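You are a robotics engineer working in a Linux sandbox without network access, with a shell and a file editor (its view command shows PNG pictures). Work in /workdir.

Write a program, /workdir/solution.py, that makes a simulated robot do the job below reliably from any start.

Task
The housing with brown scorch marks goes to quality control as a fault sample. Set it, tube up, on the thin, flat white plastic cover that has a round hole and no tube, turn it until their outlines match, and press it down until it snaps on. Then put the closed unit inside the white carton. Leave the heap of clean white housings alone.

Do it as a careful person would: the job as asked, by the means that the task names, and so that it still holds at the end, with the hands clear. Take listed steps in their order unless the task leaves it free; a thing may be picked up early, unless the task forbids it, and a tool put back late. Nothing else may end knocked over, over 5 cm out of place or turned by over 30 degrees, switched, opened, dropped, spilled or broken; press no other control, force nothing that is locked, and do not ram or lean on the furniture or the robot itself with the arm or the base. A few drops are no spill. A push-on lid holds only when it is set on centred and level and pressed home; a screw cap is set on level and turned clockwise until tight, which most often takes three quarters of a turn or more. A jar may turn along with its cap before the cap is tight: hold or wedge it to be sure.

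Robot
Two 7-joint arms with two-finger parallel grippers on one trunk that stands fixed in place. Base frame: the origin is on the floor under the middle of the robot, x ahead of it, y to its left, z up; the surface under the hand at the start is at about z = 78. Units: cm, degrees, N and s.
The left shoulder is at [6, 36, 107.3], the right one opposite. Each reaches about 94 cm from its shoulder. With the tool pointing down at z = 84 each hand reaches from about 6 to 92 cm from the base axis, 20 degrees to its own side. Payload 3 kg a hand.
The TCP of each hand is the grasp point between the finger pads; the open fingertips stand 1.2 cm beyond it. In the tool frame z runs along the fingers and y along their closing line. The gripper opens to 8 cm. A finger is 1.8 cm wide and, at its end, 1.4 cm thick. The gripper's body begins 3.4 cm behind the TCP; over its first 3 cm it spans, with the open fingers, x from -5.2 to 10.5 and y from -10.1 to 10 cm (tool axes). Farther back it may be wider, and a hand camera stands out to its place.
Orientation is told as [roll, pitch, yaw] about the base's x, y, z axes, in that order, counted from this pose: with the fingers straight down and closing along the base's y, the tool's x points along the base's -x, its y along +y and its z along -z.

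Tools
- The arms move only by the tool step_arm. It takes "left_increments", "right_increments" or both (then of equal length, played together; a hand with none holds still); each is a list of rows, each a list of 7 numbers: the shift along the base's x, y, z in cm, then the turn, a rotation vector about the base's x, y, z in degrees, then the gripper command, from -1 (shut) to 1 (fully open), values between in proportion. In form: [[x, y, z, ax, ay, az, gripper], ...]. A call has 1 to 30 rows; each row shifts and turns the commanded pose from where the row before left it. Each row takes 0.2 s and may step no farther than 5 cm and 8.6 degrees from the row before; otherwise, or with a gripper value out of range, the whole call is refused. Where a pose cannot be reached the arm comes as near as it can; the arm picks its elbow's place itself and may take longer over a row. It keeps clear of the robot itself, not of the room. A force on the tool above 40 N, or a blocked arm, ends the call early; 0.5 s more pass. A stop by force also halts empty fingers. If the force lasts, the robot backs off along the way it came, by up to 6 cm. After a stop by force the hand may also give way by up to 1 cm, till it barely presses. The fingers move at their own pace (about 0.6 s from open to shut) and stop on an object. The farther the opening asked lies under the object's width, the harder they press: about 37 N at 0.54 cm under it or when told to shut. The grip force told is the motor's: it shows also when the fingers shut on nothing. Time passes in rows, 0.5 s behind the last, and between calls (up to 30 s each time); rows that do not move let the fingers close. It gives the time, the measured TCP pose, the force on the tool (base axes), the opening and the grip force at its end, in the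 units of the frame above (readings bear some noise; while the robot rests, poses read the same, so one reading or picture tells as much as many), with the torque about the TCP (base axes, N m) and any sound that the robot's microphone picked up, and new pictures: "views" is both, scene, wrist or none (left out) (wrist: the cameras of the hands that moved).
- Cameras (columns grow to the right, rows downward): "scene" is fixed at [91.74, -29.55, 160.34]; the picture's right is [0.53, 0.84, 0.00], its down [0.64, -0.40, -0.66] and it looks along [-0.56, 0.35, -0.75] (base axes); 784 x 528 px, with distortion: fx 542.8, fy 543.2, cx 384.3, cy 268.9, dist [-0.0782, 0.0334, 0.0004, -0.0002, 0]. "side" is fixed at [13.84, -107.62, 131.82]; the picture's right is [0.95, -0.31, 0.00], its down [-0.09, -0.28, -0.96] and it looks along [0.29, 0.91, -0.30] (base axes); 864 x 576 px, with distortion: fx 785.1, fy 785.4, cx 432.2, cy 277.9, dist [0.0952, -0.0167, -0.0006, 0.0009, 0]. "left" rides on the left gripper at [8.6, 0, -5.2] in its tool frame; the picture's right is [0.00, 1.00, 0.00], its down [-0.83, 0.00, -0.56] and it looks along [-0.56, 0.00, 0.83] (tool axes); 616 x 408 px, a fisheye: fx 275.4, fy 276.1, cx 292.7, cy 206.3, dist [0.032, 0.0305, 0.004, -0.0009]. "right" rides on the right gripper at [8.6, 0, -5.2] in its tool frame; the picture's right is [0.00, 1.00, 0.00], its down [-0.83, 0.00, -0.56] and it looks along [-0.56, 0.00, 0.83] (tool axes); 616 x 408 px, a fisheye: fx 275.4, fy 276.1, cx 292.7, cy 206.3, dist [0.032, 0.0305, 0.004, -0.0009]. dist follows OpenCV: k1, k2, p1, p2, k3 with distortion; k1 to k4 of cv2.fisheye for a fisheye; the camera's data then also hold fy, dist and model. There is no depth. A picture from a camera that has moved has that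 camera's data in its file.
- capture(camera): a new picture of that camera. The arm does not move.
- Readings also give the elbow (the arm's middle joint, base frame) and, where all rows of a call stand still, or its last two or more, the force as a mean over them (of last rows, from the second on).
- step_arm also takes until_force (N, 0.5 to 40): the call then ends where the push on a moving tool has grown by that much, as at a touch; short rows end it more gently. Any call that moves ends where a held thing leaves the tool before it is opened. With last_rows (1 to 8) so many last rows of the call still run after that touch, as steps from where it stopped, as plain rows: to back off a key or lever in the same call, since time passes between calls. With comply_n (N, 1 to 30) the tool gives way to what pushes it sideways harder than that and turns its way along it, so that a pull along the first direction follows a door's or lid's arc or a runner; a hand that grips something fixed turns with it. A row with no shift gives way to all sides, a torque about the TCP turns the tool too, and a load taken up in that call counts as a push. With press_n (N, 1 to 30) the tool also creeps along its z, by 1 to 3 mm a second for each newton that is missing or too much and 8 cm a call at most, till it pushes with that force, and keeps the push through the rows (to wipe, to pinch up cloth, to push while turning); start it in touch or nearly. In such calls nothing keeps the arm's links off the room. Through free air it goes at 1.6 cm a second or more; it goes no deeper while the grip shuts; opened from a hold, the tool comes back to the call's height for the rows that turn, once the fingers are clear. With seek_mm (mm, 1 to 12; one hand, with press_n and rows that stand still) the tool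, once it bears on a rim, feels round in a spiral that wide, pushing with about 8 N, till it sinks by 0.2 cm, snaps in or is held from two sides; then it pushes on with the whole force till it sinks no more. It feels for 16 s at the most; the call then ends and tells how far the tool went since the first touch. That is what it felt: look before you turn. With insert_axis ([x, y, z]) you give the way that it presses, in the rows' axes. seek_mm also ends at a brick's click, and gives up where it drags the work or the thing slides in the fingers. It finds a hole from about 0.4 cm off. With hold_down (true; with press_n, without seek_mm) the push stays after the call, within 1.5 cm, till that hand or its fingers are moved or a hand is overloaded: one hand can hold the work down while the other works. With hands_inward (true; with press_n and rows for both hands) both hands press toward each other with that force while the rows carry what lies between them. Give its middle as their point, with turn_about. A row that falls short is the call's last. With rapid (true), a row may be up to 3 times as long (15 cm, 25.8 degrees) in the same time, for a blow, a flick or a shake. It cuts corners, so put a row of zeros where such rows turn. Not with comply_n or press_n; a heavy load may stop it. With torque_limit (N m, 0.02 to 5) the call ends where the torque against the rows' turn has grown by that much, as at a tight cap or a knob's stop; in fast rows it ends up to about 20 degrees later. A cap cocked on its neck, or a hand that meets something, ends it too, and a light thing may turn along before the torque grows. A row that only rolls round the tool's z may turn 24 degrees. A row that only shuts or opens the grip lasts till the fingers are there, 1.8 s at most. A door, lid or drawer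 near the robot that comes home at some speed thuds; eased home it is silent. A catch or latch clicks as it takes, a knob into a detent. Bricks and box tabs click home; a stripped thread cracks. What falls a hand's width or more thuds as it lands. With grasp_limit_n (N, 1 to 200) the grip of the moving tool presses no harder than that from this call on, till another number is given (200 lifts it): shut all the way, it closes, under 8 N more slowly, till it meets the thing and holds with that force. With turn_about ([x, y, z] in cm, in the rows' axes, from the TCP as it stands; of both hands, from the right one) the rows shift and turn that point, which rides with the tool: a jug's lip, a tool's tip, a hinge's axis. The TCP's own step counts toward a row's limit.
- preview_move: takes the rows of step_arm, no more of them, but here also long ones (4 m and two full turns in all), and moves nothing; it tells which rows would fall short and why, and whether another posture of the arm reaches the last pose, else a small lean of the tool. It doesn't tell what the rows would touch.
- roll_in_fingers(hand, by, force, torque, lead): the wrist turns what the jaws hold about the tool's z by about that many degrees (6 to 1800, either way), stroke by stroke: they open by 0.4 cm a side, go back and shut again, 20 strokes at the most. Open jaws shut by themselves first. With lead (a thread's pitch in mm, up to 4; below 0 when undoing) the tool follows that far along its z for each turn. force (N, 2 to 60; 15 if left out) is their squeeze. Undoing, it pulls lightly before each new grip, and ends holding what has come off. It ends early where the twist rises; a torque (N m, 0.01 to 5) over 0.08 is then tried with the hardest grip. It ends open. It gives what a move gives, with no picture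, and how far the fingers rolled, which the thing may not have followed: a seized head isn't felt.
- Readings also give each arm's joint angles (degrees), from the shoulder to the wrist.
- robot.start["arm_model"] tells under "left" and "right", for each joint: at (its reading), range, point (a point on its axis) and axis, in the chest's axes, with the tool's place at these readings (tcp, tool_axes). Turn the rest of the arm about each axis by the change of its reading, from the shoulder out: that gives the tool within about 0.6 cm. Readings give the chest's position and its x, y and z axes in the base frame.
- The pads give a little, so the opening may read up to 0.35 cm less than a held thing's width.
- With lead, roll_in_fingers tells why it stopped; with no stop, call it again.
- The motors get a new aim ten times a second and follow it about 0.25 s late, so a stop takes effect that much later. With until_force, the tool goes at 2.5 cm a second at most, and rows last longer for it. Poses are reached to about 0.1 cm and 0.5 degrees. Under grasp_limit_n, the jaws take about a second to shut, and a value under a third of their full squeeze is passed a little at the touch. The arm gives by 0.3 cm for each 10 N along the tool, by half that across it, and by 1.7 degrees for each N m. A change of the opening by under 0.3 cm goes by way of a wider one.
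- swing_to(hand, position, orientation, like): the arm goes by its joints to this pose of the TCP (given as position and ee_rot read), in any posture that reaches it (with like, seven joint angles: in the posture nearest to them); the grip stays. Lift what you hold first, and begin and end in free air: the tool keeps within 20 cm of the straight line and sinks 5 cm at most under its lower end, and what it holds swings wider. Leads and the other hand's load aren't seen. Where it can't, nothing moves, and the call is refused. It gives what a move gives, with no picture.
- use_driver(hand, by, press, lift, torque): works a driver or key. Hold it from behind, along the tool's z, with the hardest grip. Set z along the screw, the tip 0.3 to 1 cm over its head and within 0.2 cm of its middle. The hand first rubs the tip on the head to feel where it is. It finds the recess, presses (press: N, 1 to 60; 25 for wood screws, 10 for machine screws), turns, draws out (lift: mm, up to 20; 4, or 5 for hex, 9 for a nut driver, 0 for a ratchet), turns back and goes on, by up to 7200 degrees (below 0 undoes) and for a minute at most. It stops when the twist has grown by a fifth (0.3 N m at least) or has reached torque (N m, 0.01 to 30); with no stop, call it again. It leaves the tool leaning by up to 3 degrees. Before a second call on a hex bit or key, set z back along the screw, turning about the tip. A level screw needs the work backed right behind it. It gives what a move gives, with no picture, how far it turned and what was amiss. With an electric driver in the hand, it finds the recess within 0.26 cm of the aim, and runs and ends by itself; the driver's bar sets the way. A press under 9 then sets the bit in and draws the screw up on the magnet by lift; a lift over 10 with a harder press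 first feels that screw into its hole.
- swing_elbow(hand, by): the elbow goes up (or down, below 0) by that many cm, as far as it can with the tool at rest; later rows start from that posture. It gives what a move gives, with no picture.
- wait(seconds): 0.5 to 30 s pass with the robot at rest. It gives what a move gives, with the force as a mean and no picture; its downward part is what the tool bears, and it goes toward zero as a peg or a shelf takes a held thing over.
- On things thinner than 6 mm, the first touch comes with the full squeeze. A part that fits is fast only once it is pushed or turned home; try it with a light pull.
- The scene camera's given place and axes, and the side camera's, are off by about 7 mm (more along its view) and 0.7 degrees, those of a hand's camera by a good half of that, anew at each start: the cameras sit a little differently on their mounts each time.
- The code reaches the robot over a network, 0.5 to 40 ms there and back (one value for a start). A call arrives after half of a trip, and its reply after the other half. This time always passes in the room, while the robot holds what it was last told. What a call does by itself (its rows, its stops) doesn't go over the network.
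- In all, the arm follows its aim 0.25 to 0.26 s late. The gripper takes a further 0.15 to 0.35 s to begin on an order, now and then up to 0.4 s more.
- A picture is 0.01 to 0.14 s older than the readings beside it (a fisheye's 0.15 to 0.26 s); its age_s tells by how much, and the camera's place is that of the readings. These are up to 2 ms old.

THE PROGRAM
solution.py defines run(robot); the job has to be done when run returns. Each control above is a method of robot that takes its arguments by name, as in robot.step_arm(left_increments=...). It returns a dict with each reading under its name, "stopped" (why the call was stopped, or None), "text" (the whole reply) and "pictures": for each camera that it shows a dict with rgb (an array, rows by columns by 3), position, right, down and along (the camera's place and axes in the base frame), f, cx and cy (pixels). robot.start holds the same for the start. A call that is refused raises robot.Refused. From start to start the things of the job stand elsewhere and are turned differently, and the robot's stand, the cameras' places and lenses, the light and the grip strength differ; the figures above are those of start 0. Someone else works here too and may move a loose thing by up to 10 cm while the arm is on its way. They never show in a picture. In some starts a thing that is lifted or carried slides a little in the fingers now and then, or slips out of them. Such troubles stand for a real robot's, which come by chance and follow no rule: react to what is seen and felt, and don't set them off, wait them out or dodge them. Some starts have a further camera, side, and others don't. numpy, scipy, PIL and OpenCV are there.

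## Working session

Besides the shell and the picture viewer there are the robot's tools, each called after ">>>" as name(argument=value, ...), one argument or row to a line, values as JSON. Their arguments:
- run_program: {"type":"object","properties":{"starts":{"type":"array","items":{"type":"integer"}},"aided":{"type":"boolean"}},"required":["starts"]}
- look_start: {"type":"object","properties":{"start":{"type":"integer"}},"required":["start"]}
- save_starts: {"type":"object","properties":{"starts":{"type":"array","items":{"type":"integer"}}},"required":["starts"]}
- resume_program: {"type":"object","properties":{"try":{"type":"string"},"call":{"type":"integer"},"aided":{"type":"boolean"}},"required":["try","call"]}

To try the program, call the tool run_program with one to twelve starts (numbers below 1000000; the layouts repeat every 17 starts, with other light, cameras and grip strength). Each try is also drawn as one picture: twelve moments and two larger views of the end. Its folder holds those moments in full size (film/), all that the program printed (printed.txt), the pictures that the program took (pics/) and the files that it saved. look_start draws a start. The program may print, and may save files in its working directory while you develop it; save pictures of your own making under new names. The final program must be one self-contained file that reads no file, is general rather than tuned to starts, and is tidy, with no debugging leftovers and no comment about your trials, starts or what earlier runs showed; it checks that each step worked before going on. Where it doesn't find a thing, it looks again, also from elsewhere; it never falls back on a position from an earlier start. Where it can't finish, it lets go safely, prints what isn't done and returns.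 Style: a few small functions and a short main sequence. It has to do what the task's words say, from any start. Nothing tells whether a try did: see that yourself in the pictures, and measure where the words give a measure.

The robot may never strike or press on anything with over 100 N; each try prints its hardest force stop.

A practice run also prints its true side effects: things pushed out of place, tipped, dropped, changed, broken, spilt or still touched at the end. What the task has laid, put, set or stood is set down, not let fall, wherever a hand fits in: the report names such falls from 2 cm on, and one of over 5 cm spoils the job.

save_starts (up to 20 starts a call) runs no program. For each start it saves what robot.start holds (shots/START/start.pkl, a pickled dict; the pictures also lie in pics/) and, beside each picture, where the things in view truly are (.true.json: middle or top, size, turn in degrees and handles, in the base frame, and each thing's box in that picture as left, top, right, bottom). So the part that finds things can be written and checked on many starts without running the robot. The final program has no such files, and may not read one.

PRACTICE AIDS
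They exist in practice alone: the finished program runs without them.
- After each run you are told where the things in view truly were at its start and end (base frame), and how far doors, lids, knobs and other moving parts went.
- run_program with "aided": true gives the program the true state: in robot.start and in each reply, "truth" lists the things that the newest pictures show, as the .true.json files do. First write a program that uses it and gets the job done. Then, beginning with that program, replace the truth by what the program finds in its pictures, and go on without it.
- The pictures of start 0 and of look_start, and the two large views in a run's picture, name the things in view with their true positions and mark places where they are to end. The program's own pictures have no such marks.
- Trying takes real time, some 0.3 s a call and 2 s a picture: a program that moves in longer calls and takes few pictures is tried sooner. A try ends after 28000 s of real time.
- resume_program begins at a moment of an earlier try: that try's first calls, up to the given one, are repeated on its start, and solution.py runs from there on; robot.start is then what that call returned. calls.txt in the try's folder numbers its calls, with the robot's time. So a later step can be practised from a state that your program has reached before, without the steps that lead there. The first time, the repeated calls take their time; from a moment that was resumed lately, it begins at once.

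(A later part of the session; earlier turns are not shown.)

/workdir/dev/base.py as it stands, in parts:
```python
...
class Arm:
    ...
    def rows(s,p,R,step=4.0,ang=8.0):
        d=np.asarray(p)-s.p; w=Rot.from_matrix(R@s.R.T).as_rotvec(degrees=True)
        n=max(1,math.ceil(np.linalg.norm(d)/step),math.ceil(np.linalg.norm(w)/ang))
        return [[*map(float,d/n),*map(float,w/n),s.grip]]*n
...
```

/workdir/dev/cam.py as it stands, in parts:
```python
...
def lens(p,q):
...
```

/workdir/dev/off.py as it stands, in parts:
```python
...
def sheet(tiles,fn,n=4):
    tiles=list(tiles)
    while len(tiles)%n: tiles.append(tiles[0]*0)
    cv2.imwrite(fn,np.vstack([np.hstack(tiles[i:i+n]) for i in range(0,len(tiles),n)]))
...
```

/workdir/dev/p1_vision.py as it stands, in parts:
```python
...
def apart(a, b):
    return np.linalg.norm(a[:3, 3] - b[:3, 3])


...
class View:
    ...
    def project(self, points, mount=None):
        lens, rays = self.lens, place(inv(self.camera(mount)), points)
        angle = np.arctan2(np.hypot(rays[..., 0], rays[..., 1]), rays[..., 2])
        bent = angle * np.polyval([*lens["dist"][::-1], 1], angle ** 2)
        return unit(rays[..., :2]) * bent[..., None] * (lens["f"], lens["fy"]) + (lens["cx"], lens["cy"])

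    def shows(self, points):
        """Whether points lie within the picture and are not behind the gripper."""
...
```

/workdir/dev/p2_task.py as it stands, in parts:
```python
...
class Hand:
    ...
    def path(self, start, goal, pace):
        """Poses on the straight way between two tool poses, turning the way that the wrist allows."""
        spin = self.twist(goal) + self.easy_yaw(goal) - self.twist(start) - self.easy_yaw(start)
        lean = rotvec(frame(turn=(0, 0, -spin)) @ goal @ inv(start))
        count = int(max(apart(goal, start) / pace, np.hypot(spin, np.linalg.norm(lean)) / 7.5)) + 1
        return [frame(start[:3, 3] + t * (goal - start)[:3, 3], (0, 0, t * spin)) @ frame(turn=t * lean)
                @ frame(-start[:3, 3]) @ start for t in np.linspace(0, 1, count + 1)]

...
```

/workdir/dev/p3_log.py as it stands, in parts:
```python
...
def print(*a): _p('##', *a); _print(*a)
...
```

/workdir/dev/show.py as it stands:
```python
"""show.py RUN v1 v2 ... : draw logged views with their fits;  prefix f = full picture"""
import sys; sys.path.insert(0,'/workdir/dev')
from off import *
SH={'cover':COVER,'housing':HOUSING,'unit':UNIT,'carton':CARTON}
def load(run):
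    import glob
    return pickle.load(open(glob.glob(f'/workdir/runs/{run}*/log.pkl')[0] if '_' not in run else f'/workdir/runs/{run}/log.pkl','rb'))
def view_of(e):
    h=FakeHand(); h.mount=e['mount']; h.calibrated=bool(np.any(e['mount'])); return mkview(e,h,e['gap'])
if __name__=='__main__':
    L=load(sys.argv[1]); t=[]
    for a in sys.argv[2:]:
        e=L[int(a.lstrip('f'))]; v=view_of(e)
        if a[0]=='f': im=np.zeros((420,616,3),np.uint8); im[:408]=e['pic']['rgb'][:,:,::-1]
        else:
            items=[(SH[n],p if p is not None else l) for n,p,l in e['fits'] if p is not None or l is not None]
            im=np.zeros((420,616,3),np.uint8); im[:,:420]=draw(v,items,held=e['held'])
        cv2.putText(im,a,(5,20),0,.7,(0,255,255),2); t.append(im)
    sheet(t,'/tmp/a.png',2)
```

>>> run_program(
  starts=[22,23,24,25,26,27,28,29,30,31,32,33],
)

```text
start 22: the program ran to its end; ended at 185 s after 95 calls; force stops 0; side effects: none; picture: runs/016_start22/film.png
truly, at the start (base frame, cm): plastic cover middle [54.2, -23.2, 78.9], turned -22.0 degrees; white carton middle [52.1, 21.7, 82.6], turned 1.0 degrees; carton top flap middle [51.6, 33.6, 89.7], turned to -6.0 degrees (shut 90.0, open -6.0); scorched housing middle [68.0, -5.3, 79.7], turned -90.0 degrees; pin dish middle [75.0, 10.0, 78.7], turned -90.0 degrees; plastic housing middle [89.9, 23.2, 80.2], turned -56.0 degrees; plastic housing middle [86.8, 14.9, 79.7], turned -81.0 degrees
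truly, at the end (base frame, cm): plastic cover middle [50.7, 19.3, 79.1], turned -16.0 degrees; white carton middle [52.1, 21.7, 82.6], turned 1.0 degrees; carton top flap middle [51.6, 33.6, 89.7], turned to -6.0 degrees (shut 90.0, open -6.0); scorched housing middle [49.8, 20.0, 81.6], turned -16.0 degrees; carton side flap middle [38.7, 10.6, 82.1], turned to 14.0 degrees (shut 90.0, open 14.0); carton end flap middle [37.7, 20.6, 79.1], turned to 10.9 degrees (shut 90.0, open 12.0); steel pin middle [73.4, 12.6, 78.6], turned 57.0 degrees; steel pin middle [73.3, 10.6, 78.6], turned -131.0 degrees; steel pin middle [73.7, 11.1, 78.6], turned -159.0 degrees; steel pin middle [74.6, 12.6, 78.6], turned 13.0 degrees; steel pin middle [74.7, 11.9, 78.9], turned 166.0 degrees; steel pin middle [73.6, 9.7, 78.6], turned 87.0 degrees; steel pin middle [73.4, 7.8, 78.6], turned 7.0 degrees; steel pin middle [74.9, 10.4, 78.8], turned 151.0 degrees; steel pin middle [75.0, 10.6, 78.6], turned -146.0 degrees; steel pin middle [75.4, 11.5, 78.6], turned -163.0 degrees
truly, parts that move: carton top flap turns from 90 (shut) to -6 (open) degrees: -6 at the start, -6 to -6 on the way, -6 at the end; carton side flap turns from 90 (shut) to 14 (open) degrees: 14 at the start, 14 to 14 on the way, 14 at the end; press ram slides from -1 (shut) to 47 (open) mm: -0 at the start, -0 to -0 on the way, -0 at the end; carton end flap turns from 90 (shut) to 12 (open) degrees: 11 at the start, 10.9 to 11 on the way, 10.9 at the end
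Setback: the tube is not between the fingers.
Done: the closed unit lies in the carton.

start 23: the program ran to its end; ended at 215 s after 122 calls; force stops 0; side effects: none; picture: runs/016_start23/film.png
truly, at the start (base frame, cm): plastic cover middle [62.8, -22.4, 78.9], turned 177.0 degrees; white carton middle [48.7, 44.1, 82.6], turned -53.0 degrees; carton top flap middle [58.1, 51.5, 89.7], turned to -6.0 degrees (shut 90.0, open -6.0); scorched housing middle [63.0, -0.3, 79.7], turned -90.0 degrees; carton side flap middle [31.9, 48.3, 82.1], turned to 14.0 degrees (shut 90.0, open 14.0); steel pin middle [68.3, 15.6, 78.6], turned -131.0 degrees; steel pin middle [68.7, 16.1, 78.6], turned -159.0 degrees; steel pin middle [69.7, 16.9, 78.9], turned 166.0 degrees; steel pin middle [68.6, 14.7, 78.6], turned 87.0 degrees; steel pin middle [69.9, 15.4, 78.8], turned 151.0 degrees; steel pin middle [68.4, 12.8, 78.6], turned 7.0 degrees; steel pin middle [70.4, 16.5, 78.6], turned -163.0 degrees; pin dish middle [70.0, 15.0, 78.7], turned -90.0 degrees; steel pin middle [71.3, 17.3, 78.6], turned -118.0 degrees
truly, at the end (base frame, cm): plastic cover middle [49.2, 46.1, 79.1], turned -65.0 degrees; white carton middle [48.7, 44.1, 82.6], turned -53.0 degrees; carton top flap middle [58.1, 51.5, 89.7], turned to -6.0 degrees (shut 90.0, open -6.0); scorched housing middle [49.1, 47.2, 81.6], turned -64.0 degrees; carton end flap middle [39.4, 55.1, 79.1], turned to 10.8 degrees (shut 90.0, open 12.0); carton side flap middle [31.9, 48.3, 82.1], turned to 14.0 degrees (shut 90.0, open 14.0); bench scale tare button middle [70.4, 50.5, 79.9], slid to -0.0 (shut 0.0, open 0.2); bench scale middle [79.0, 56.0, 78.9], turned -90.0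 degrees; sponge middle [75.0, 72.5, 79.6]; steel pin middle [69.6, 17.6, 78.6], turned 13.0 degrees; steel pin middle [69.7, 16.9, 78.9], turned 166.0 degrees; steel pin middle [68.7, 16.1, 78.6], turned -159.0 degrees; steel pin middle [68.3, 15.6, 78.6], turned -131.0 degrees; steel pin middle [71.2, 17.2, 78.8], turned -13.0 degrees; steel pin middle [71.3, 17.3, 78.6], turned -118.0 degrees; steel pin middle [70.4, 16.5, 78.6], turned -163.0 degrees
truly, parts that move: carton top flap turns from 90 (shut) to -6 (open) degrees: -6 at the start, -6 to -6 on the way, -6 at the end; carton side flap turns from 90 (shut) to 14 (open) degrees: 14 at the start, 14 to 14 on the way, 14 at the end; carton end flap turns from 90 (shut) to 12 (open) degrees: 11 at the start, 10.8 to 11 on the way, 10.8 at the end; bench scale tare button slides from 0 (shut) to 2 (open) mm: -0 at the start, -0 to -0 on the way, -0 at the end
Done: the closed unit lies in the carton.

start 24: the program ran to its end; ended at 124 s after 70 calls; force stops 0; side effects: none; picture: runs/016_start24/film.png
truly, at the start (base frame, cm): plastic cover middle [70.0, -18.3, 78.9], turned -107.0 degrees; white carton middle [48.3, 24.2, 82.6], turned 15.0 degrees; carton top flap middle [44.9, 35.6, 89.7], turned to -6.0 degrees (shut 90.0, open -6.0); steel pin middle [68.4, 12.8, 78.6], turned 7.0 degrees; steel pin middle [71.2, 17.2, 78.8], turned -13.0 degrees; steel pin middle [68.8, 12.9, 78.6], turned 2.0 degrees; pin dish middle [70.0, 15.0, 78.7], turned -90.0 degrees; steel pin middle [69.3, 12.3, 78.6], turned 179.0 degrees; carton side flap middle [38.0, 10.1, 82.1], turned to 14.0 degrees (shut 90.0, open 14.0); scorched housing middle [63.0, -0.3, 79.7], turned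 -90.0 degrees; carton end flap middle [34.6, 19.6, 79.1], turned to 11.0 degrees (shut 90.0, open 12.0); plastic housing middle [81.8, 19.9, 79.7], turned -81.0 degrees; plastic housing middle [84.9, 28.2, 80.2], turned -56.0 degrees; plastic housing middle [87.5, 19.2, 81.8], turned 3.0 degrees; plastic housing middle [85.5, 11.5, 79.7], turned 30.0 degrees; plastic housing middle [87.3, 34.5, 79.7], turned -150.0 degrees
truly, at the end (base frame, cm): plastic cover middle [45.0, 23.0, 79.1], turned -139.0 degrees; white carton middle [48.3, 24.2, 82.6], turned 15.0 degrees; carton top flap middle [44.9, 35.6, 89.7], turned to -6.0 degrees (shut 90.0, open -6.0); scorched housing middle [46.1, 23.3, 81.6], turned -139.0 degrees; carton side flap middle [38.0, 10.1, 82.1], turned to 14.0 degrees (shut 90.0, open 14.0); carton end flap middle [34.6, 19.6, 79.1], turned to 10.9 degrees (shut 90.0, open 12.0); steel pin middle [68.6, 14.7, 78.6], turned 87.0 degrees; steel pin middle [69.6, 17.6, 78.6], turned 13.0 degrees; steel pin middle [69.7, 16.9, 78.9], turned 166.0 degrees; steel pin middle [68.4, 12.8, 78.6], turned 7.0 degrees; steel pin middle [69.9, 15.4, 78.8], turned 151.0 degrees; steel pin middle [70.0, 15.6, 78.6], turned -146.0 degrees; steel pin middle [68.8, 12.9, 78.6], turned 2.0 degrees; steel pin middle [70.4, 16.5, 78.6], turned -163.0 degrees; steel pin middle [69.9, 14.8, 78.6], turned 32.0 degrees; pin dish middle [70.0, 15.0, 78.7], turned -90.0 degrees
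truly, parts that move: carton top flap turns from 90 (shut) to -6 (open) degrees: -6 at the start, -6 to -6 on the way, -6 at the end; carton side flap turns from 90 (shut) to 14 (open) degrees: 14 at the start, 14 to 14 on the way, 14 at the end; carton end flap turns from 90 (shut) to 12 (open) degrees: 11 at the start, 10.9 to 11 on the way, 10.9 at the end; bench scale tare button slides from 0 (shut) to 2 (open) mm: -0 at the start, -0 to -0 on the way, -0 at the end; press ram slides from -1 (shut) to 47 (open) mm: -0 at the start, -0 to -0 on the way, -0 at the end
Done: the closed unit lies in the carton.

start 25: the program ran to its end; ended at 227 s after 136 calls; force stops 0; side effects: none; picture: runs/016_start25/film.png
truly, at the start (base frame, cm): plastic cover middle [60.4, -39.8, 78.9], turned 173.0 degrees; white carton middle [54.8, 29.4, 82.6], turned 36.0 degrees; carton side flap middle [50.1, 12.6, 82.1], turned to 14.0 degrees (shut 90.0, open 14.0); carton top flap middle [47.6, 38.9, 89.7], turned to -6.0 degrees (shut 90.0, open -6.0); carton end flap middle [43.6, 20.3, 79.1], turned to 11.0 degrees (shut 90.0, open 12.0); steel pin middle [73.3, 10.6, 78.6], turned -131.0 degrees; steel pin middle [73.7, 11.1, 78.6], turned -159.0 degrees; steel pin middle [74.7, 11.9, 78.9], turned 166.0 degrees; steel pin middle [73.6, 9.7, 78.6], turned 87.0 degrees; steel pin middle [74.9, 10.4, 78.8], turned 151.0 degrees; steel pin middle [73.4, 7.8, 78.6], turned 7.0 degrees; steel pin middle [75.0, 10.6, 78.6], turned -146.0 degrees; steel pin middle [73.8, 8.0, 78.6], turned 2.0 degrees; steel pin middle [75.4, 11.6, 78.6], turned -163.0 degrees; steel pin middle [74.9, 9.8, 78.6], turned 32.0 degrees; steel pin middle [76.2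, 12.3, 78.8], turned -13.0 degrees
truly, at the end (base frame, cm): plastic cover middle [51.8, 28.4, 79.1], turned 157.0 degrees; white carton middle [54.8, 29.4, 82.6], turned 36.0 degrees; carton top flap middle [47.6, 38.9, 89.7], turned to -6.0 degrees (shut 90.0, open -6.0); scorched housing middle [52.6, 27.7, 81.6], turned 157.0 degrees; carton side flap middle [50.1, 12.6, 82.1], turned to 14.0 degrees (shut 90.0, open 14.0); carton end flap middle [43.6, 20.3, 79.1], turned to 10.9 degrees (shut 90.0, open 12.0); steel pin middle [73.7, 11.1, 78.6], turned -159.0 degrees; steel pin middle [74.7, 11.9, 78.9], turned 166.0 degrees; steel pin middle [73.3, 10.6, 78.6], turned -131.0 degrees; steel pin middle [73.6, 9.7, 78.6], turned 87.0 degrees; steel pin middle [75.4, 11.6, 78.6], turned -163.0 degrees; steel pin middle [76.2, 12.3, 78.8], turned -13.0 degrees; steel pin middle [74.9, 10.4, 78.8], turned 151.0 degrees; steel pin middle [75.0, 10.6, 78.6], turned -146.0 degrees; steel pin middle [76.3, 12.3, 78.6], turned -118.0 degrees; steel pin middle [74.9, 9.8, 78.6], turned 32.0 degrees
truly, parts that move: carton side flap turns from 90 (shut) to 14 (open) degrees: 14 at the start, 14 to 14 on the way, 14 at the end; carton top flap turns from 90 (shut) to -6 (open) degrees: -6 at the start, -6 to -6 on the way, -6 at the end; carton end flap turns from 90 (shut) to 12 (open) degrees: 11 at the start, 10.9 to 11 on the way, 10.9 at the end; bench scale tare button slides from 0 (shut) to 2 (open) mm: -0 at the start, -0 to -0 on the way, -0 at the end
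Setback: the tube is not between the fingers.
Done: the closed unit lies in the carton.

start 26: the program ran to its end; ended at 140 s after 78 calls; force stops 0; side effects: none; picture: runs/016_start26/film.png
truly, at the start (base frame, cm): plastic cover middle [71.2, -22.6, 78.9], turned 160.0 degrees; white carton middle [37.7, 26.1, 82.6], turned -56.0 degrees; carton top flap middle [47.5, 32.9, 89.7], turned to -6.0 degrees (shut 90.0, open -6.0); scorched housing middle [53.0, -10.3, 79.7], turned -90.0 degrees; press ram middle [87.9, -12.0, 101.8], slid to -0.0 (shut -0.1, open 4.7); bench scale tare button middle [60.4, 40.5, 79.9], slid to -0.0 (shut 0.0, open 0.2); steel pin middle [58.4, 2.8, 78.6], turned 7.0 degrees; steel pin middle [61.5, 2.1, 78.8], turned 38.0 degrees; plastic housing middle [74.9, 18.2, 80.2], turned -56.0 degrees; steel pin middle [58.7, 6.1, 78.6], turned -159.0 degrees; steel pin middle [58.3, 5.6, 78.6], turned -131.0 degrees; steel pin middle [61.7, 3.9, 78.8], turned 41.0 degrees; steel pin middle [58.6, 4.7, 78.6], turned 87.0 degrees; plastic housing middle [77.3, 24.5, 79.7], turned -150.0 degrees; pin dish middle [60.0, 5.0, 78.7], turned -90.0 degrees
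truly, at the end (base frame, cm): plastic cover middle [36.1, 25.5, 79.1], turned -25.0 degrees; white carton middle [37.7, 26.1, 82.6], turned -56.0 degrees; carton top flap middle [47.5, 32.9, 89.7], turned to -6.0 degrees (shut 90.0, open -6.0); scorched housing middle [35.4, 26.3, 81.6], turned -26.0 degrees; carton side flap middle [21.1, 31.5, 82.1], turned to 14.0 degrees (shut 90.0, open 14.0); carton end flap middle [29.1, 37.7, 79.1], turned to 10.9 degrees (shut 90.0, open 12.0); bench scale tare button middle [60.4, 40.5, 79.9], slid to -0.0 (shut 0.0, open 0.2); steel pin middle [58.4, 7.6, 78.6], turned 57.0 degrees; steel pin middle [59.6, 7.6, 78.6], turned 13.0 degrees; steel pin middle [58.7, 6.1, 78.6], turned -159.0 degrees; steel pin middle [59.7, 6.9, 78.9], turned 166.0 degrees; steel pin middle [58.3, 5.6, 78.6], turned -131.0 degrees; steel pin middle [58.6, 4.7, 78.6], turned 87.0 degrees; steel pin middle [60.4, 6.5, 78.6], turned -163.0 degrees; steel pin middle [61.2, 7.2, 78.8], turned -13.0 degrees; steel pin middle [61.3, 7.3, 78.6], turned -118.0 degrees
truly, parts that move: carton top flap turns from 90 (shut) to -6 (open) degrees: -6 at the start, -6 to -6 on the way, -6 at the end; press ram slides from -1 (shut) to 47 (open) mm: -0 at the start, -0 to -0 on the way, -0 at the end; bench scale tare button slides from 0 (shut) to 2 (open) mm: -0 at the start, -0 to -0 on the way, -0 at the end; carton end flap turns from 90 (shut) to 12 (open) degrees: 11 at the start, 10.9 to 11 on the way, 10.9 at the end; carton side flap turns from 90 (shut) to 14 (open) degrees: 14 at the start, 14 to 14 on the way, 14 at the end; press lever turns from 0 (shut) to 128 (open) degrees: -0 at the start, -0 to -0 on the way, -0 at the end
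Done: the closed unit lies in the carton.

start 27: the program ran to its end; ended at 125 s after 62 calls; force stops 0; side effects: none; picture: runs/016_start27/film.png
truly, at the start (base frame, cm): plastic cover middle [55.7, -34.8, 78.9], turned 21.0 degrees; white carton middle [49.3, 23.4, 82.6], turned -48.0 degrees; carton top flap middle [58.0, 31.6, 89.7], turned to -6.0 degrees (shut 90.0, open -6.0); steel pin middle [68.6, 14.7, 78.6], turned 87.0 degrees; steel pin middle [68.7, 16.1, 78.6], turned -159.0 degrees; steel pin middle [68.4, 12.8, 78.6], turned 7.0 degrees; steel pin middle [69.7, 16.9, 78.9], turned 166.0 degrees; scorched housing middle [63.0, -0.3, 79.7], turned -90.0 degrees; steel pin middle [68.8, 13.0, 78.6], turned 2.0 degrees; steel pin middle [69.9, 15.4, 78.8], turned 151.0 degrees; steel pin middle [70.3, 13.9, 78.9], turned -6.0 degrees; steel pin middle [69.6, 17.6, 78.6], turned 13.0 degrees; steel pin middle [69.3, 12.4, 78.6], turned 179.0 degrees; steel pin middle [70.0, 15.6, 78.6], turned -146.0 degrees; steel pin middle [69.8, 12.8, 78.6], turned 10.0 degrees; steel pin middle [70.1, 13.2, 78.6], turned -160.0 degrees
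truly, at the end (base frame, cm): plastic cover middle [50.4, 23.4, 79.1], turned 1.0 degrees; white carton middle [49.3, 23.4, 82.6], turned -48.0 degrees; carton top flap middle [58.0, 31.6, 89.7], turned to -6.0 degrees (shut 90.0, open -6.0); scorched housing middle [49.4, 23.7, 81.6], turned 0.0 degrees; carton side flap middle [32.1, 26.2, 82.1], turned to 14.0 degrees (shut 90.0, open 14.0); carton end flap middle [39.0, 33.5, 79.1], turned to 10.9 degrees (shut 90.0, open 12.0); steel pin middle [68.4, 17.6, 78.6], turned 57.0 degrees; steel pin middle [68.3, 15.6, 78.6], turned -131.0 degrees; steel pin middle [68.7, 16.1, 78.6], turned -159.0 degrees; steel pin middle [69.6, 17.6, 78.6], turned 13.0 degrees; steel pin middle [69.7, 16.9, 78.9], turned 166.0 degrees; steel pin middle [68.6, 14.7, 78.6], turned 87.0 degrees; steel pin middle [69.9, 15.4, 78.8], turned 151.0 degrees; steel pin middle [68.4, 12.8, 78.6], turned 7.0 degrees; steel pin middle [70.0, 15.6, 78.6], turned -146.0 degrees; steel pin middle [70.4, 16.6, 78.6], turned -163.0 degrees
truly, parts that move: carton top flap turns from 90 (shut) to -6 (open) degrees: -6 at the start, -6 to -6 on the way, -6 at the end; carton end flap turns from 90 (shut) to 12 (open) degrees: 11 at the start, 10.9 to 11 on the way, 10.9 at the end; carton side flap turns from 90 (shut) to 14 (open) degrees: 14 at the start, 14 to 14 on the way, 14 at the end; bench scale tare button slides from 0 (shut) to 2 (open) mm: -0 at the start, -0 to -0 on the way, -0 at the end
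Done: the closed unit lies in the carton.

start 28: the program ran to its end; ended at 324 s after 152 calls; force stops 0; side effects: none; picture: runs/016_start28/film.png
truly, at the start (base frame, cm): plastic cover middle [72.1, -21.3, 78.9], turned -112.0 degrees; white carton middle [71.2, 21.3, 82.6], turned -176.0 degrees; carton top flap middle [72.3, 9.4, 89.7], turned to -6.0 degrees (shut 90.0, open -6.0); carton side flap middle [84.0, 33.0, 82.1], turned to 14.0 degrees (shut 90.0, open 14.0); carton end flap middle [85.4, 23.1, 79.4], turned to 14.7 degrees (shut 90.0, open 12.0)
truly, at the end (base frame, cm): plastic cover middle [74.2, 18.7, 79.1], turned -73.0 degrees; white carton middle [71.2, 21.3, 82.6], turned -176.0 degrees; carton top flap middle [72.3, 9.4, 89.7], turned to -6.0 degrees (shut 90.0, open -6.0); scorched housing middle [74.3, 19.8, 81.6], turned -74.0 degrees; carton end flap middle [85.4, 23.1, 79.4], turned to 14.7 degrees (shut 90.0, open 12.0); carton side flap middle [84.0, 33.0, 82.1], turned to 14.0 degrees (shut 90.0, open 14.0); steel pin middle [88.4, 12.8, 78.6], turned 7.0 degrees; steel pin middle [88.8, 13.0, 78.6], turned 2.0 degrees; pin dish middle [90.0, 15.0, 78.7], turned -90.0 degrees; steel pin middle [90.3, 13.9, 78.9], turned -6.0 degrees; steel pin middle [91.2, 17.3, 78.8], turned -13.0 degrees; steel pin middle [89.3, 12.4, 78.6], turned 179.0 degrees; steel pin middle [89.8, 12.8, 78.6], turned 10.0 degrees; steel pin middle [90.1, 13.2, 78.6], turned -160.0 degrees; steel pin middle [91.4, 14.4, 78.6], turned -12.0 degrees; steel pin middle [91.7, 13.9, 78.8], turned 41.0 degrees
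truly, parts that move: carton top flap turns from 90 (shut) to -6 (open) degrees: -6 at the start, -6 to -6 on the way, -6 at the end; carton side flap turns from 90 (shut) to 14 (open) degrees: 14 at the start, 14 to 14 on the way, 14 at the end; carton end flap turns from 90 (shut) to 12 (open) degrees: 14.7 at the start, 14.7 to 14.7 on the way, 14.7 at the end; press ram slides from -1 (shut) to 47 (open) mm: -0 at the start, -0 to -0 on the way, -0 at the end; bench scale tare button slides from 0 (shut) to 2 (open) mm: -0 at the start, -0 to -0 on the way, -0 at the end
Done: the closed unit lies in the carton.

start 29: the program ran to its end; ended at 125 s after 72 calls; force stops 0; side effects: none; picture: runs/016_start29/film.png
truly, at the start (base frame, cm): plastic cover middle [55.8, -17.1, 78.9], turned 168.0 degrees; white carton middle [63.4, 14.3, 82.6], turned -9.0 degrees; carton top flap middle [65.1, 26.1, 89.7], turned to -6.0 degrees (shut 90.0, open -6.0); carton side flap middle [48.2, 5.8, 82.1], turned to 14.0 degrees (shut 90.0, open 14.0); carton end flap middle [49.0, 15.9, 79.1], turned to 11.0 degrees (shut 90.0, open 12.0); scorched housing middle [73.0, -10.3, 79.7], turned -90.0 degrees
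truly, at the end (base frame, cm): plastic cover middle [59.8, 14.8, 79.1], turned 177.0 degrees; white carton middle [63.4, 14.3, 82.6], turned -9.0 degrees; carton top flap middle [65.1, 26.1, 89.7], turned to -6.0 degrees (shut 90.0, open -6.0); scorched housing middle [60.8, 14.4, 81.6], turned 177.0 degrees; carton side flap middle [48.2, 5.9, 82.1], turned to 14.0 degrees (shut 90.0, open 14.0); carton end flap middle [49.0, 15.9, 79.1], turned to 10.9 degrees (shut 90.0, open 12.0); pin dish middle [80.0, 5.0, 78.7], turned -90.0 degrees; steel pin middle [81.7, 3.9, 78.8], turned 41.0 degrees; steel pin middle [81.5, 2.5, 78.6], turned 137.0 degrees; steel pin middle [81.5, 2.1, 78.8], turned 38.0 degrees; plastic housing middle [91.8, 9.9, 79.7], turned -81.0 degrees; plastic housing middle [94.9, 18.2, 80.2], turned -56.0 degrees; bench scale tare button middle [80.4, 40.5, 79.9], slid to -0.0 (shut 0.0, open 0.2); plastic housing middle [97.5, 9.2, 81.8], turned 3.0 degrees; plastic housing middle [95.5, 1.5, 79.7], turned 30.0 degrees; plastic housing middle [97.3, 24.5, 79.7], turned -150.0 degrees
truly, parts that move: carton top flap turns from 90 (shut) to -6 (open) degrees: -6 at the start, -6 to -6 on the way, -6 at the end; carton side flap turns from 90 (shut) to 14 (open) degrees: 14 at the start, 14 to 14 on the way, 14 at the end; carton end flap turns from 90 (shut) to 12 (open) degrees: 11 at the start, 10.9 to 11 on the way, 10.9 at the end; press ram slides from -1 (shut) to 47 (open) mm: -0 at the start, -0 to -0 on the way, -0 at the end; bench scale tare button slides from 0 (shut) to 2 (open) mm: -0 at the start, -0 to -0 on the way, -0 at the end
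Done: the closed unit lies in the carton.

start 30: the program ran to its end; ended at 139 s after 74 calls; force stops 0; side effects: none; picture: runs/016_start30/film.png
truly, at the start (base frame, cm): plastic cover middle [65.8, -27.7, 78.9], turned -66.0 degrees; white carton middle [37.5, 36.9, 82.6], turned -89.0 degrees; press ram middle [82.9, -7.0, 101.8], slid to -0.0 (shut -0.1, open 4.7); carton top flap middle [49.4, 37.4, 89.7], turned to -6.0 degrees (shut 90.0, open -6.0); press lever middle [92.7, -13.4, 104.5], turned to -0.0 degrees (shut 0.0, open 128.0); steel pin middle [54.9, 10.4, 78.8], turned 151.0 degrees; steel pin middle [53.6, 9.7, 78.6], turned 87.0 degrees; scorched housing middle [48.0, -5.3, 79.7], turned -90.0 degrees; pin dish middle [55.0, 10.0, 78.7], turned -90.0 degrees; plastic housing middle [69.9, 23.2, 80.2], turned -56.0 degrees; plastic housing middle [66.8, 14.9, 79.7], turned -81.0 degrees; plastic housing middle [72.5, 14.2, 81.8], turned 3.0 degrees
truly, at the end (base frame, cm): plastic cover middle [37.5, 40.3, 79.1], turned 80.0 degrees; white carton middle [37.5, 36.9, 82.6], turned -89.0 degrees; carton top flap middle [49.4, 37.4, 89.7], turned to -6.0 degrees (shut 90.0, open -6.0); scorched housing middle [37.0, 39.4, 81.6], turned 80.0 degrees; carton side flap middle [26.4, 50.4, 82.1], turned to 14.0 degrees (shut 90.0, open 14.0); carton end flap middle [36.5, 51.3, 79.1], turned to 10.9 degrees (shut 90.0, open 12.0); bench scale tare button middle [55.4, 45.5, 79.9], slid to -0.0 (shut 0.0, open 0.2); bench scale middle [64.0, 51.0, 78.9], turned -90.0 degrees; steel pin middle [53.4, 12.6, 78.6], turned 57.0 degrees; steel pin middle [54.7, 11.9, 78.9], turned 166.0 degrees; steel pin middle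 [53.3, 10.6, 78.6], turned -131.0 degrees; steel pin middle [56.2, 12.2, 78.8], turned -13.0 degrees; steel pin middle [56.3, 12.3, 78.6], turned -118.0 degrees; steel pin middle [54.9, 10.4, 78.8], turned 151.0 degrees; steel pin middle [53.6, 9.7, 78.6], turned 87.0 degrees; pin dish middle [55.0, 10.0, 78.7], turned -90.0 degrees
truly, parts that move: press ram slides from -1 (shut) to 47 (open) mm: -0 at the start, -0 to -0 on the way, -0 at the end; carton top flap turns from 90 (shut) to -6 (open) degrees: -6 at the start, -6 to -6 on the way, -6 at the end; press lever turns from 0 (shut) to 128 (open) degrees: -0 at the start, -0 to -0 on the way, -0 at the end; carton end flap turns from 90 (shut) to 12 (open) degrees: 11 at the start, 10.9 to 11 on the way, 10.9 at the end; carton side flap turns from 90 (shut) to 14 (open) degrees: 14 at the start, 14 to 14 on the way, 14 at the end; bench scale tare button slides from 0 (shut) to 2 (open) mm: -0 at the start, -0 to -0 on the way, -0 at the end
Done: the closed unit lies in the carton.

start 31: the program ran to its end; ended at 284 s after 143 calls; force stops 0; side effects: none; picture: runs/016_start31/film.png
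truly, at the start (base frame, cm): plastic cover middle [64.7, -39.5, 78.9], turned -31.0 degrees; white carton middle [47.5, 38.7, 82.6], turned -30.0 degrees; pin dish middle [70.0, 10.0, 78.7], turned -90.0 degrees; carton top flap middle [53.2, 49.1, 89.7], turned to -6.0 degrees (shut 90.0, open -6.0); scorched housing middle [63.0, -5.3, 79.7], turned -90.0 degrees; carton side flap middle [30.3, 36.0, 82.1], turned to 14.0 degrees (shut 90.0, open 14.0); plastic housing middle [81.8, 14.9, 79.7], turned -81.0 degrees; plastic housing middle [84.9, 23.2, 80.2], turned -56.0 degrees; press ram middle [97.9, -7.0, 101.8], slid to -0.0 (shut -0.1, open 4.7); plastic housing middle [87.5, 14.2, 81.8], turned 3.0 degrees; plastic housing middle [85.5, 6.5, 79.7], turned 30.0 degrees; bench scale tare button middle [70.4, 45.5, 79.9], slid to -0.0 (shut 0.0, open 0.2)
truly, at the end (base frame, cm): plastic cover middle [46.3, 37.6, 79.1], turned 12.0 degrees; white carton middle [47.5, 38.7, 82.6], turned -30.0 degrees; carton top flap middle [53.2, 49.1, 89.7], turned to -6.0 degrees (shut 90.0, open -6.0); scorched housing middle [45.2, 37.7, 81.6], turned 12.0 degrees; carton side flap middle [30.3, 36.0, 82.1], turned to 14.0 degrees (shut 90.0, open 14.0); carton end flap middle [34.6, 45.1, 79.1], turned to 10.9 degrees (shut 90.0, open 12.0); bench scale tare button middle [70.4, 45.5, 79.9], slid to -0.0 (shut 0.0, open 0.2); bench scale middle [79.0, 51.0, 78.9], turned -90.0 degrees; pin dish middle [70.0, 10.0, 78.7], turned -90.0 degrees
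truly, parts that move: carton top flap turns from 90 (shut) to -6 (open) degrees: -6 at the start, -6 to -6 on the way, -6 at the end; carton side flap turns from 90 (shut) to 14 (open) degrees: 14 at the start, 14 to 14 on the way, 14 at the end; press ram slides from -1 (shut) to 47 (open) mm: -0 at the start, -0 to -0 on the way, -0 at the end; bench scale tare button slides from 0 (shut) to 2 (open) mm: -0 at the start, -0 to -0 on the way, -0 at the end; carton end flap turns from 90 (shut) to 12 (open) degrees: 11 at the start, 10.9 to 11 on the way, 10.9 at the end
Setback: the tube is not between the fingers.
Done: the closed unit lies in the carton.

start 32: the program ran to its end; ended at 171 s after 83 calls; force stops 0; side effects: none; picture: runs/016_start32/film.png
truly, at the start (base frame, cm): plastic cover middle [55.9, -34.3, 78.9], turned -152.0 degrees; white carton middle [55.4, 19.5, 82.6], turned -100.0 degrees; carton top flap middle [67.2, 17.7, 89.7], turned to -6.0 degrees (shut 90.0, open -6.0); pin dish middle [75.0, 15.0, 78.7], turned -90.0 degrees; carton end flap middle [57.1, 33.8, 79.1], turned to 11.0 degrees (shut 90.0, open 12.0); scorched housing middle [68.0, -0.3, 79.7], turned -90.0 degrees; plastic housing middle [86.8, 19.9, 79.7], turned -81.0 degrees; carton side flap middle [47.1, 34.8, 82.1], turned to 14.0 degrees (shut 90.0, open 14.0); plastic housing middle [89.9, 28.2, 80.2], turned -56.0 degrees; plastic housing middle [92.5, 19.2, 81.8], turned 3.0 degrees; plastic housing middle [90.5, 11.5, 79.7], turned 30.0 degrees; plastic housing middle [95.5, 25.0, 79.9], turned 123.0 degrees; plastic housing middle [92.3, 34.5, 79.7], turned -150.0 degrees; press ram middle [102.9, -2.0, 101.8], slid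 to -0.0 (shut -0.1, open 4.7); steel pin middle [91.1, 2.2, 78.2], turned -155.0 degrees; bench scale tare button middle [75.4, 50.5, 79.9], slid to -0.0 (shut 0.0, open 0.2)
truly, at the end (base frame, cm): plastic cover middle [54.6, 21.9, 79.1], turned -166.0 degrees; white carton middle [55.4, 19.5, 82.6], turned -100.0 degrees; carton top flap middle [67.2, 17.7, 89.7], turned to -6.0 degrees (shut 90.0, open -6.0); scorched housing middle [55.7, 21.8, 81.6], turned -166.0 degrees; carton side flap middle [47.1, 34.8, 82.1], turned to 14.0 degrees (shut 90.0, open 14.0); carton end flap middle [57.1, 33.8, 79.1], turned to 10.9 degrees (shut 90.0, open 12.0); pin dish middle [75.0, 15.0, 78.7], turned -90.0 degrees; plastic housing middle [86.8, 19.9, 79.7], turned -81.0 degrees; plastic housing middle [89.9, 28.2, 80.2], turned -56.0 degrees; bench scale tare button middle [75.4, 50.5, 79.9], slid to -0.0 (shut 0.0, open 0.2); plastic housing middle [90.5, 11.5, 79.7], turned 30.0 degrees; plastic housing middle [92.5, 19.2, 81.8], turned 3.0 degrees; plastic housing middle [92.3, 34.5, 79.7], turned -150.0 degrees; plastic housing middle [95.5, 25.0, 79.9], turned 123.0 degrees; steel pin middle [91.1, 2.2, 78.2], turned -155.0 degrees
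truly, parts that move: carton top flap turns from 90 (shut) to -6 (open) degrees: -6 at the start, -6 to -6 on the way, -6 at the end; carton end flap turns from 90 (shut) to 12 (open) degrees: 11 at the start, 10.9 to 11 on the way, 10.9 at the end; carton side flap turns from 90 (shut) to 14 (open) degrees: 14 at the start, 14 to 14 on the way, 14 at the end; press ram slides from -1 (shut) to 47 (open) mm: -0 at the start, -0 to -0 on the way, -0 at the end; bench scale tare button slides from 0 (shut) to 2 (open) mm: -0 at the start, -0 to -0 on the way, -0 at the end
Done: the closed unit lies in the carton.

start 33: the program ran to its end; ended at 1155 s after 294 calls; force stops 0; side effects: none; picture: runs/016_start33/film.png
truly, at the start (base frame, cm): plastic cover middle [65.2, -28.8, 78.9], turned 70.0 degrees; white carton middle [56.0, 2.6, 82.6], turned 5.0 degrees; carton top flap middle [54.7, 14.5, 89.7], turned to -6.0 degrees (shut 90.0, open -6.0); carton end flap middle [41.7, 0.5, 79.1], turned to 11.0 degrees (shut 90.0, open 12.0); carton side flap middle [43.4, -9.4, 82.1], turned to 14.0 degrees (shut 90.0, open 14.0); steel pin middle [78.4, 7.6, 78.6], turned 57.0 degrees; steel pin middle [78.7, 6.1, 78.6], turned -159.0 degrees; steel pin middle [78.6, 4.7, 78.6], turned 87.0 degrees; steel pin middle [79.7, 6.9, 78.9], turned 166.0 degrees; steel pin middle [78.4, 2.8, 78.6], turned 7.0 degrees; steel pin middle [79.9, 5.4, 78.8], turned 151.0 degrees; steel pin middle [78.8, 3.0, 78.6], turned 2.0 degrees; steel pin middle [80.4, 6.6, 78.6], turned -163.0 degrees; pin dish middle [80.0, 5.0, 78.7], turned -90.0 degrees; steel pin middle [79.3, 2.4, 78.6], turned 179.0 degrees; steel pin middle [80.3, 3.9, 78.9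], turned -6.0 degrees
truly, at the end (base frame, cm): plastic cover middle [49.7, 4.5, 81.8], turned 165.0 degrees; white carton middle [56.0, 2.6, 82.6], turned 5.0 degrees; carton top flap middle [54.7, 14.5, 89.7], turned to -6.0 degrees (shut 90.0, open -6.0); bench scale tare button middle [80.4, 40.5, 79.9], slid to -0.0 (shut 0.0, open 0.2)
truly, parts that move: carton top flap turns from 90 (shut) to -6 (open) degrees: -6 at the start, -6 to -6 on the way, -6 at the end; carton end flap turns from 90 (shut) to 12 (open) degrees: 11 at the start, 10.9 to 11 on the way, 10.9 at the end; carton side flap turns from 90 (shut) to 14 (open) degrees: 14 at the start, 14 to 14 on the way, 14 at the end; press ram slides from -1 (shut) to 47 (open) mm: -0 at the start, -0 to -0 on the way, -0 at the end; bench scale tare button slides from 0 (shut) to 2 (open) mm: -0 at the start, -0 to -0 on the way, -0 at the end
Setback: the tube is not between the fingers.
Setback: the carton or the scorched housing is not to be seen.
Setback: the carton or the scorched housing is not to be seen.
Setback: the carton or the scorched housing is not to be seen.
Setback: the carton or the scorched housing is not to be seen.
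Not done: the unit is closed, but not set down in the carton.
```

```bash
cd /workdir && dev/sum.sh 016 | sed 's/no-unit@v[0-9]* //g' | cut -c1-330; grep -v "None" runs/016_start33/log.txt | sed -n 12,50p | cut -c1-200
```

```text
start22 pick [67] Setback: the tube is not between the fingers. pick press snap down | car0.71 hou0.54 cov0.79 hol0.64
start23 no-carton@v0 pick press snap down pick down | hou0.64 cov0.82 car0.67 hol0.80 uni0.59
start24 pick press snap down | car0.63 hou0.55 cov0.79 hol0.71
start25 pick slide@v6 -0.09,-0.26,-1.41 [-3.8 4.5 0.7] press snap [103] Setback: the tube is not between the fingers. pick down pick down | car0.73 hou0.62 cov0.81 hol0.68 uni0.61
start26 pick press snap down | car0.67 hou0.55 cov0.83 hol0.66
start27 pick press snap down | car0.72 hou0.59 cov0.79 hol0.75
start28 no-housing@v0 no-housing@v1 no-housing@v2 no-housing@v3 pick down pick press snap down pick down | car0.71 cov0.82 hou0.56 hol0.69 uni0.51
start29 pick press snap down | car0.71 hou0.54 cov0.78 hol0.69
start30 no-carton@v0 pick press snap down | hou0.65 cov0.83 car0.69 hol0.70
start31 no-housing@v0 pick press snap down pick [203] Setback: the tube is not between the fingers. pick down | car0.64 cov0.86 hou0.56 hol0.68 uni0.61
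start32 no-housing@v0 pick slide@v7 -0.15,-0.09,-0.42 [-0.6 2.2 -1.7] press snap down | car0.71 cov0.81 hou0.55 hol0.75
start33 pick down pick press snap [148] Setback: the tube is not between the fingers. [382] Setback: the carton or the scorched housing is not to be seen. [635] Setback: the carton or the scorched housing is not to be seen. [890] Setback: the carton or the scorched housing is not to be seen. [1155] Setback: the carton or the sco
[30] best_grasp left strain 12.57 lean 20 twist [-6] reach [1]
[30] best_grasp right strain 0.61 lean 20 twist [44] reach [7]
[40] v4 r housing (72.94,-10.02,77.98) y-90.4 l0.1 0.74
[47] v5 r housing (72.96,-10.10,78.00) y-90.4 l0.3 0.73
[56] pick gap 2.42
[67]    right [] stopped in row 14 (right hand): TOUCH [53.31, -19.92, 81.06] [-0.4, 0.3, -0.4] 2.42
[71] set_down (53.00,-20.00,78.00) y-90.0 l0.0
[71] best_grasp right strain 0.55 lean 0 twist [61, -126] reach [29, 24]
[74] v7 r housing (53.23,-19.88,78.01) y-89.7 l0.1 0.70
[82] v8 r housing (53.26,-19.94,78.03) y-89.5 l0.2 0.78
[95] pick gap 2.46
[103] v9 hold [-0.04 -0.11 -0.  ] [-0.4  0.6 -5.1] 0.62
[103] v9 r cover (64.73,-29.62,79.76) y68.4 l12.8 0.87
[109] v10 hold [ 0.    0.03 -0.01] [0.  0.3 0.6] 0.55
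[109] v10 r cover (64.70,-29.59,79.71) y68.4 l12.8 0.86
[118] line_up [ 0.01 -0.02  0.82] [-0.   0.2  0.2]
[120]    right ['heard: snap'] stopped in row 11 (right hand): TOUCH [64.32, -30.05, 82.57] [0.2, -0.3, 1.5] 2.41
[136] v12 l carton (55.99,2.84,78.21) y5.3 l1.0 0.73
[136] place_in_carton right strain 0.55 (-2.50,-2.00,1.87) y-84.0 l12.8 wall 1.8
[140] place_in_carton right strain 0.55 (-2.50,-2.00,1.87) y-84.0 l12.8 wall 1.8
[148]    right [] stopped in row 19 (right hand): the held thing left the tool [55.15, -3.44, 98.96] [-0.7, 0.6, -0.5] 0.02
[148] ## Setback: the tube is not between the fingers.
[155] v13 r carton (56.24,2.38,78.03) y5.4 l0.1 0.63
[382] ## Setback: the carton or the scorched housing is not to be seen.
[410] v24 r carton (56.24,2.36,78.03) y5.4 l0.1 0.61
[635] ## Setback: the carton or the scorched housing is not to be seen.
[660] v35 r carton (56.27,2.33,78.04) y5.4 l0.1 0.63
[890] ## Setback: the carton or the scorched housing is not to be seen.
[919] v46 r carton (56.28,2.34,78.03) y5.4 l0.1 0.66
[1155] ## Setback: the carton or the scorched housing is not to be seen.
[1155] ## Not done: the unit is closed, but not set down in the carton.
[1155] cpu 747
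```

```bash
cd /workdir && cat > dev/t11.py <<'E'
import sys,re,glob,os; sys.path.insert(0,'/workdir/dev')
from show import *
t=[]
for r,c,first in (('016_start33',(49.7,4.5,81),13),('015_start7',(52.8,28,81),27),('015_start2',(57.6,16,81),33)):
    L=load(r); c=np.array(c); rows=[]
    for i,e in enumerate(L):
        if i<first or e['held'] is not None: continue
        v=view_of(e)
        if v.shows(c[None])[0]: rows.append((np.linalg.norm(v.nominal[:3,3]-c),i,v))
    rows.sort(key=lambda x:x[0]); used=[]
    for d,i,v in rows:
        if any(apart(v.nominal,u)<7 for u in used): continue
        used.append(v.nominal); p=v.project(c); k=d/ 275*6; k=300/(14*275/d)
        M=np.array([[k,0,150-k*p[0]],[0,k,150-k*p[1]]]); im=cv2.warpAffine(v.lens['rgb'][:,:,::-1],M,(300,300),flags=cv2.INTER_CUBIC)
        cv2.putText(im,f'{r[-7:]} v{i} {d:.0f}',(5,15),0,.5,(0,255,255),1); t.append(im)
        if len(used)==4: break
sheet(t,'/tmp/a.png',4)
E
python dev/t11.py
```

```text
(no output)
```

View /tmp/a.png

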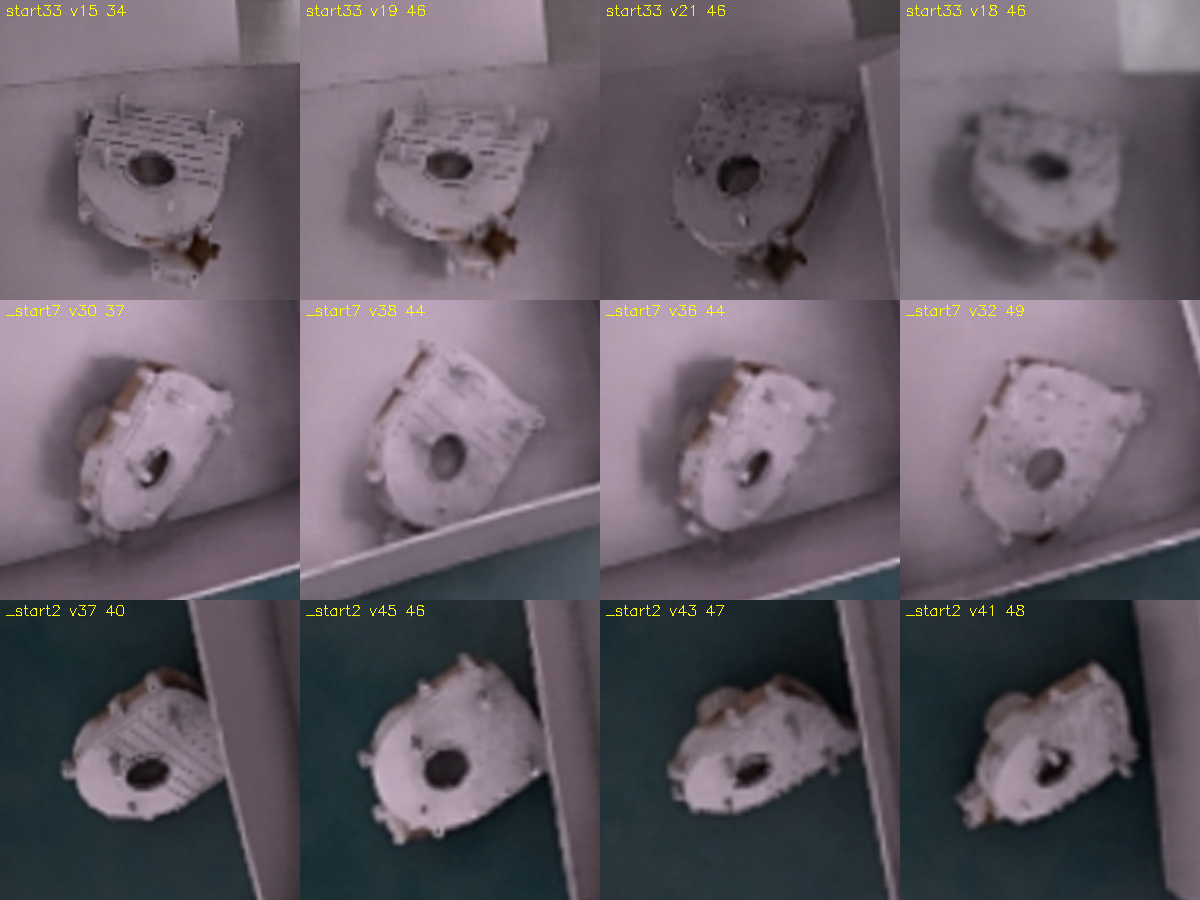

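```bash
cd /workdir && ls runs/016_start33 runs/016_start33/film | head -30; python - <<'E'
import re,glob,os,numpy as np,collections
D=collections.defaultdict(list)
for d in sorted(glob.glob('runs/009*')+glob.glob('runs/01[0146]*')):
    if not os.path.exists(d+'/log.txt'): continue
    s=int(d.split('start')[1]); picked=False
    for l in open(d+'/log.txt'):
        if 'pick gap' in l: picked=True
        m=re.search(r'v(\d+) \w (cover|housing|carton) \((\S+),(\S+),\S+\) y(\S+)',l)
        if m and not (m[2]=='housing' and picked): D[s%17,m[2]].append((float(m[3]),float(m[4]),s,int(m[1])))
for k,v in sorted(D.items()):
    a=np.array(v); e=np.hypot(*(a[:,:2]-np.median(a[:,:2],axis=0)).T)
    if e.max()>1.3: print(k,[(tuple(x[2:].astype(int).tolist()),round(y,1)) for x,y in zip(a,e.tolist()) if y>1.3][:8])
E
```

```text
runs/016_start33:
calls.txt
film
film.png
log.pkl
log.txt
pics
printed.txt
solution.py

runs/016_start33/film:
00_0s.png
01_29s.png
02_68s.png
03_91s.png
04_120s.png
05_177s.png
06_329s.png
07_430s.png
08_531s.png
09_705s.png
10_1030s.png
11_1155s.png
(1, 'carton') [((1, 0), 1.5)]
(4, 'cover') [((4, 17), 34.6), ((4, 20), 33.2), ((4, 26), 34.6), ((4, 32), 34.6)]
(6, 'cover') [((23, 0), 1.3)]
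(8, 'carton') [((8, 12), 109.5)]
(11, 'housing') [((11, 0), 1.9), ((11, 12), 2.9), ((11, 18), 3.2), ((11, 19), 3.2), ((11, 20), 3.2), ((11, 26), 2.4), ((11, 29), 2.0), ((11, 31), 2.7)]
```

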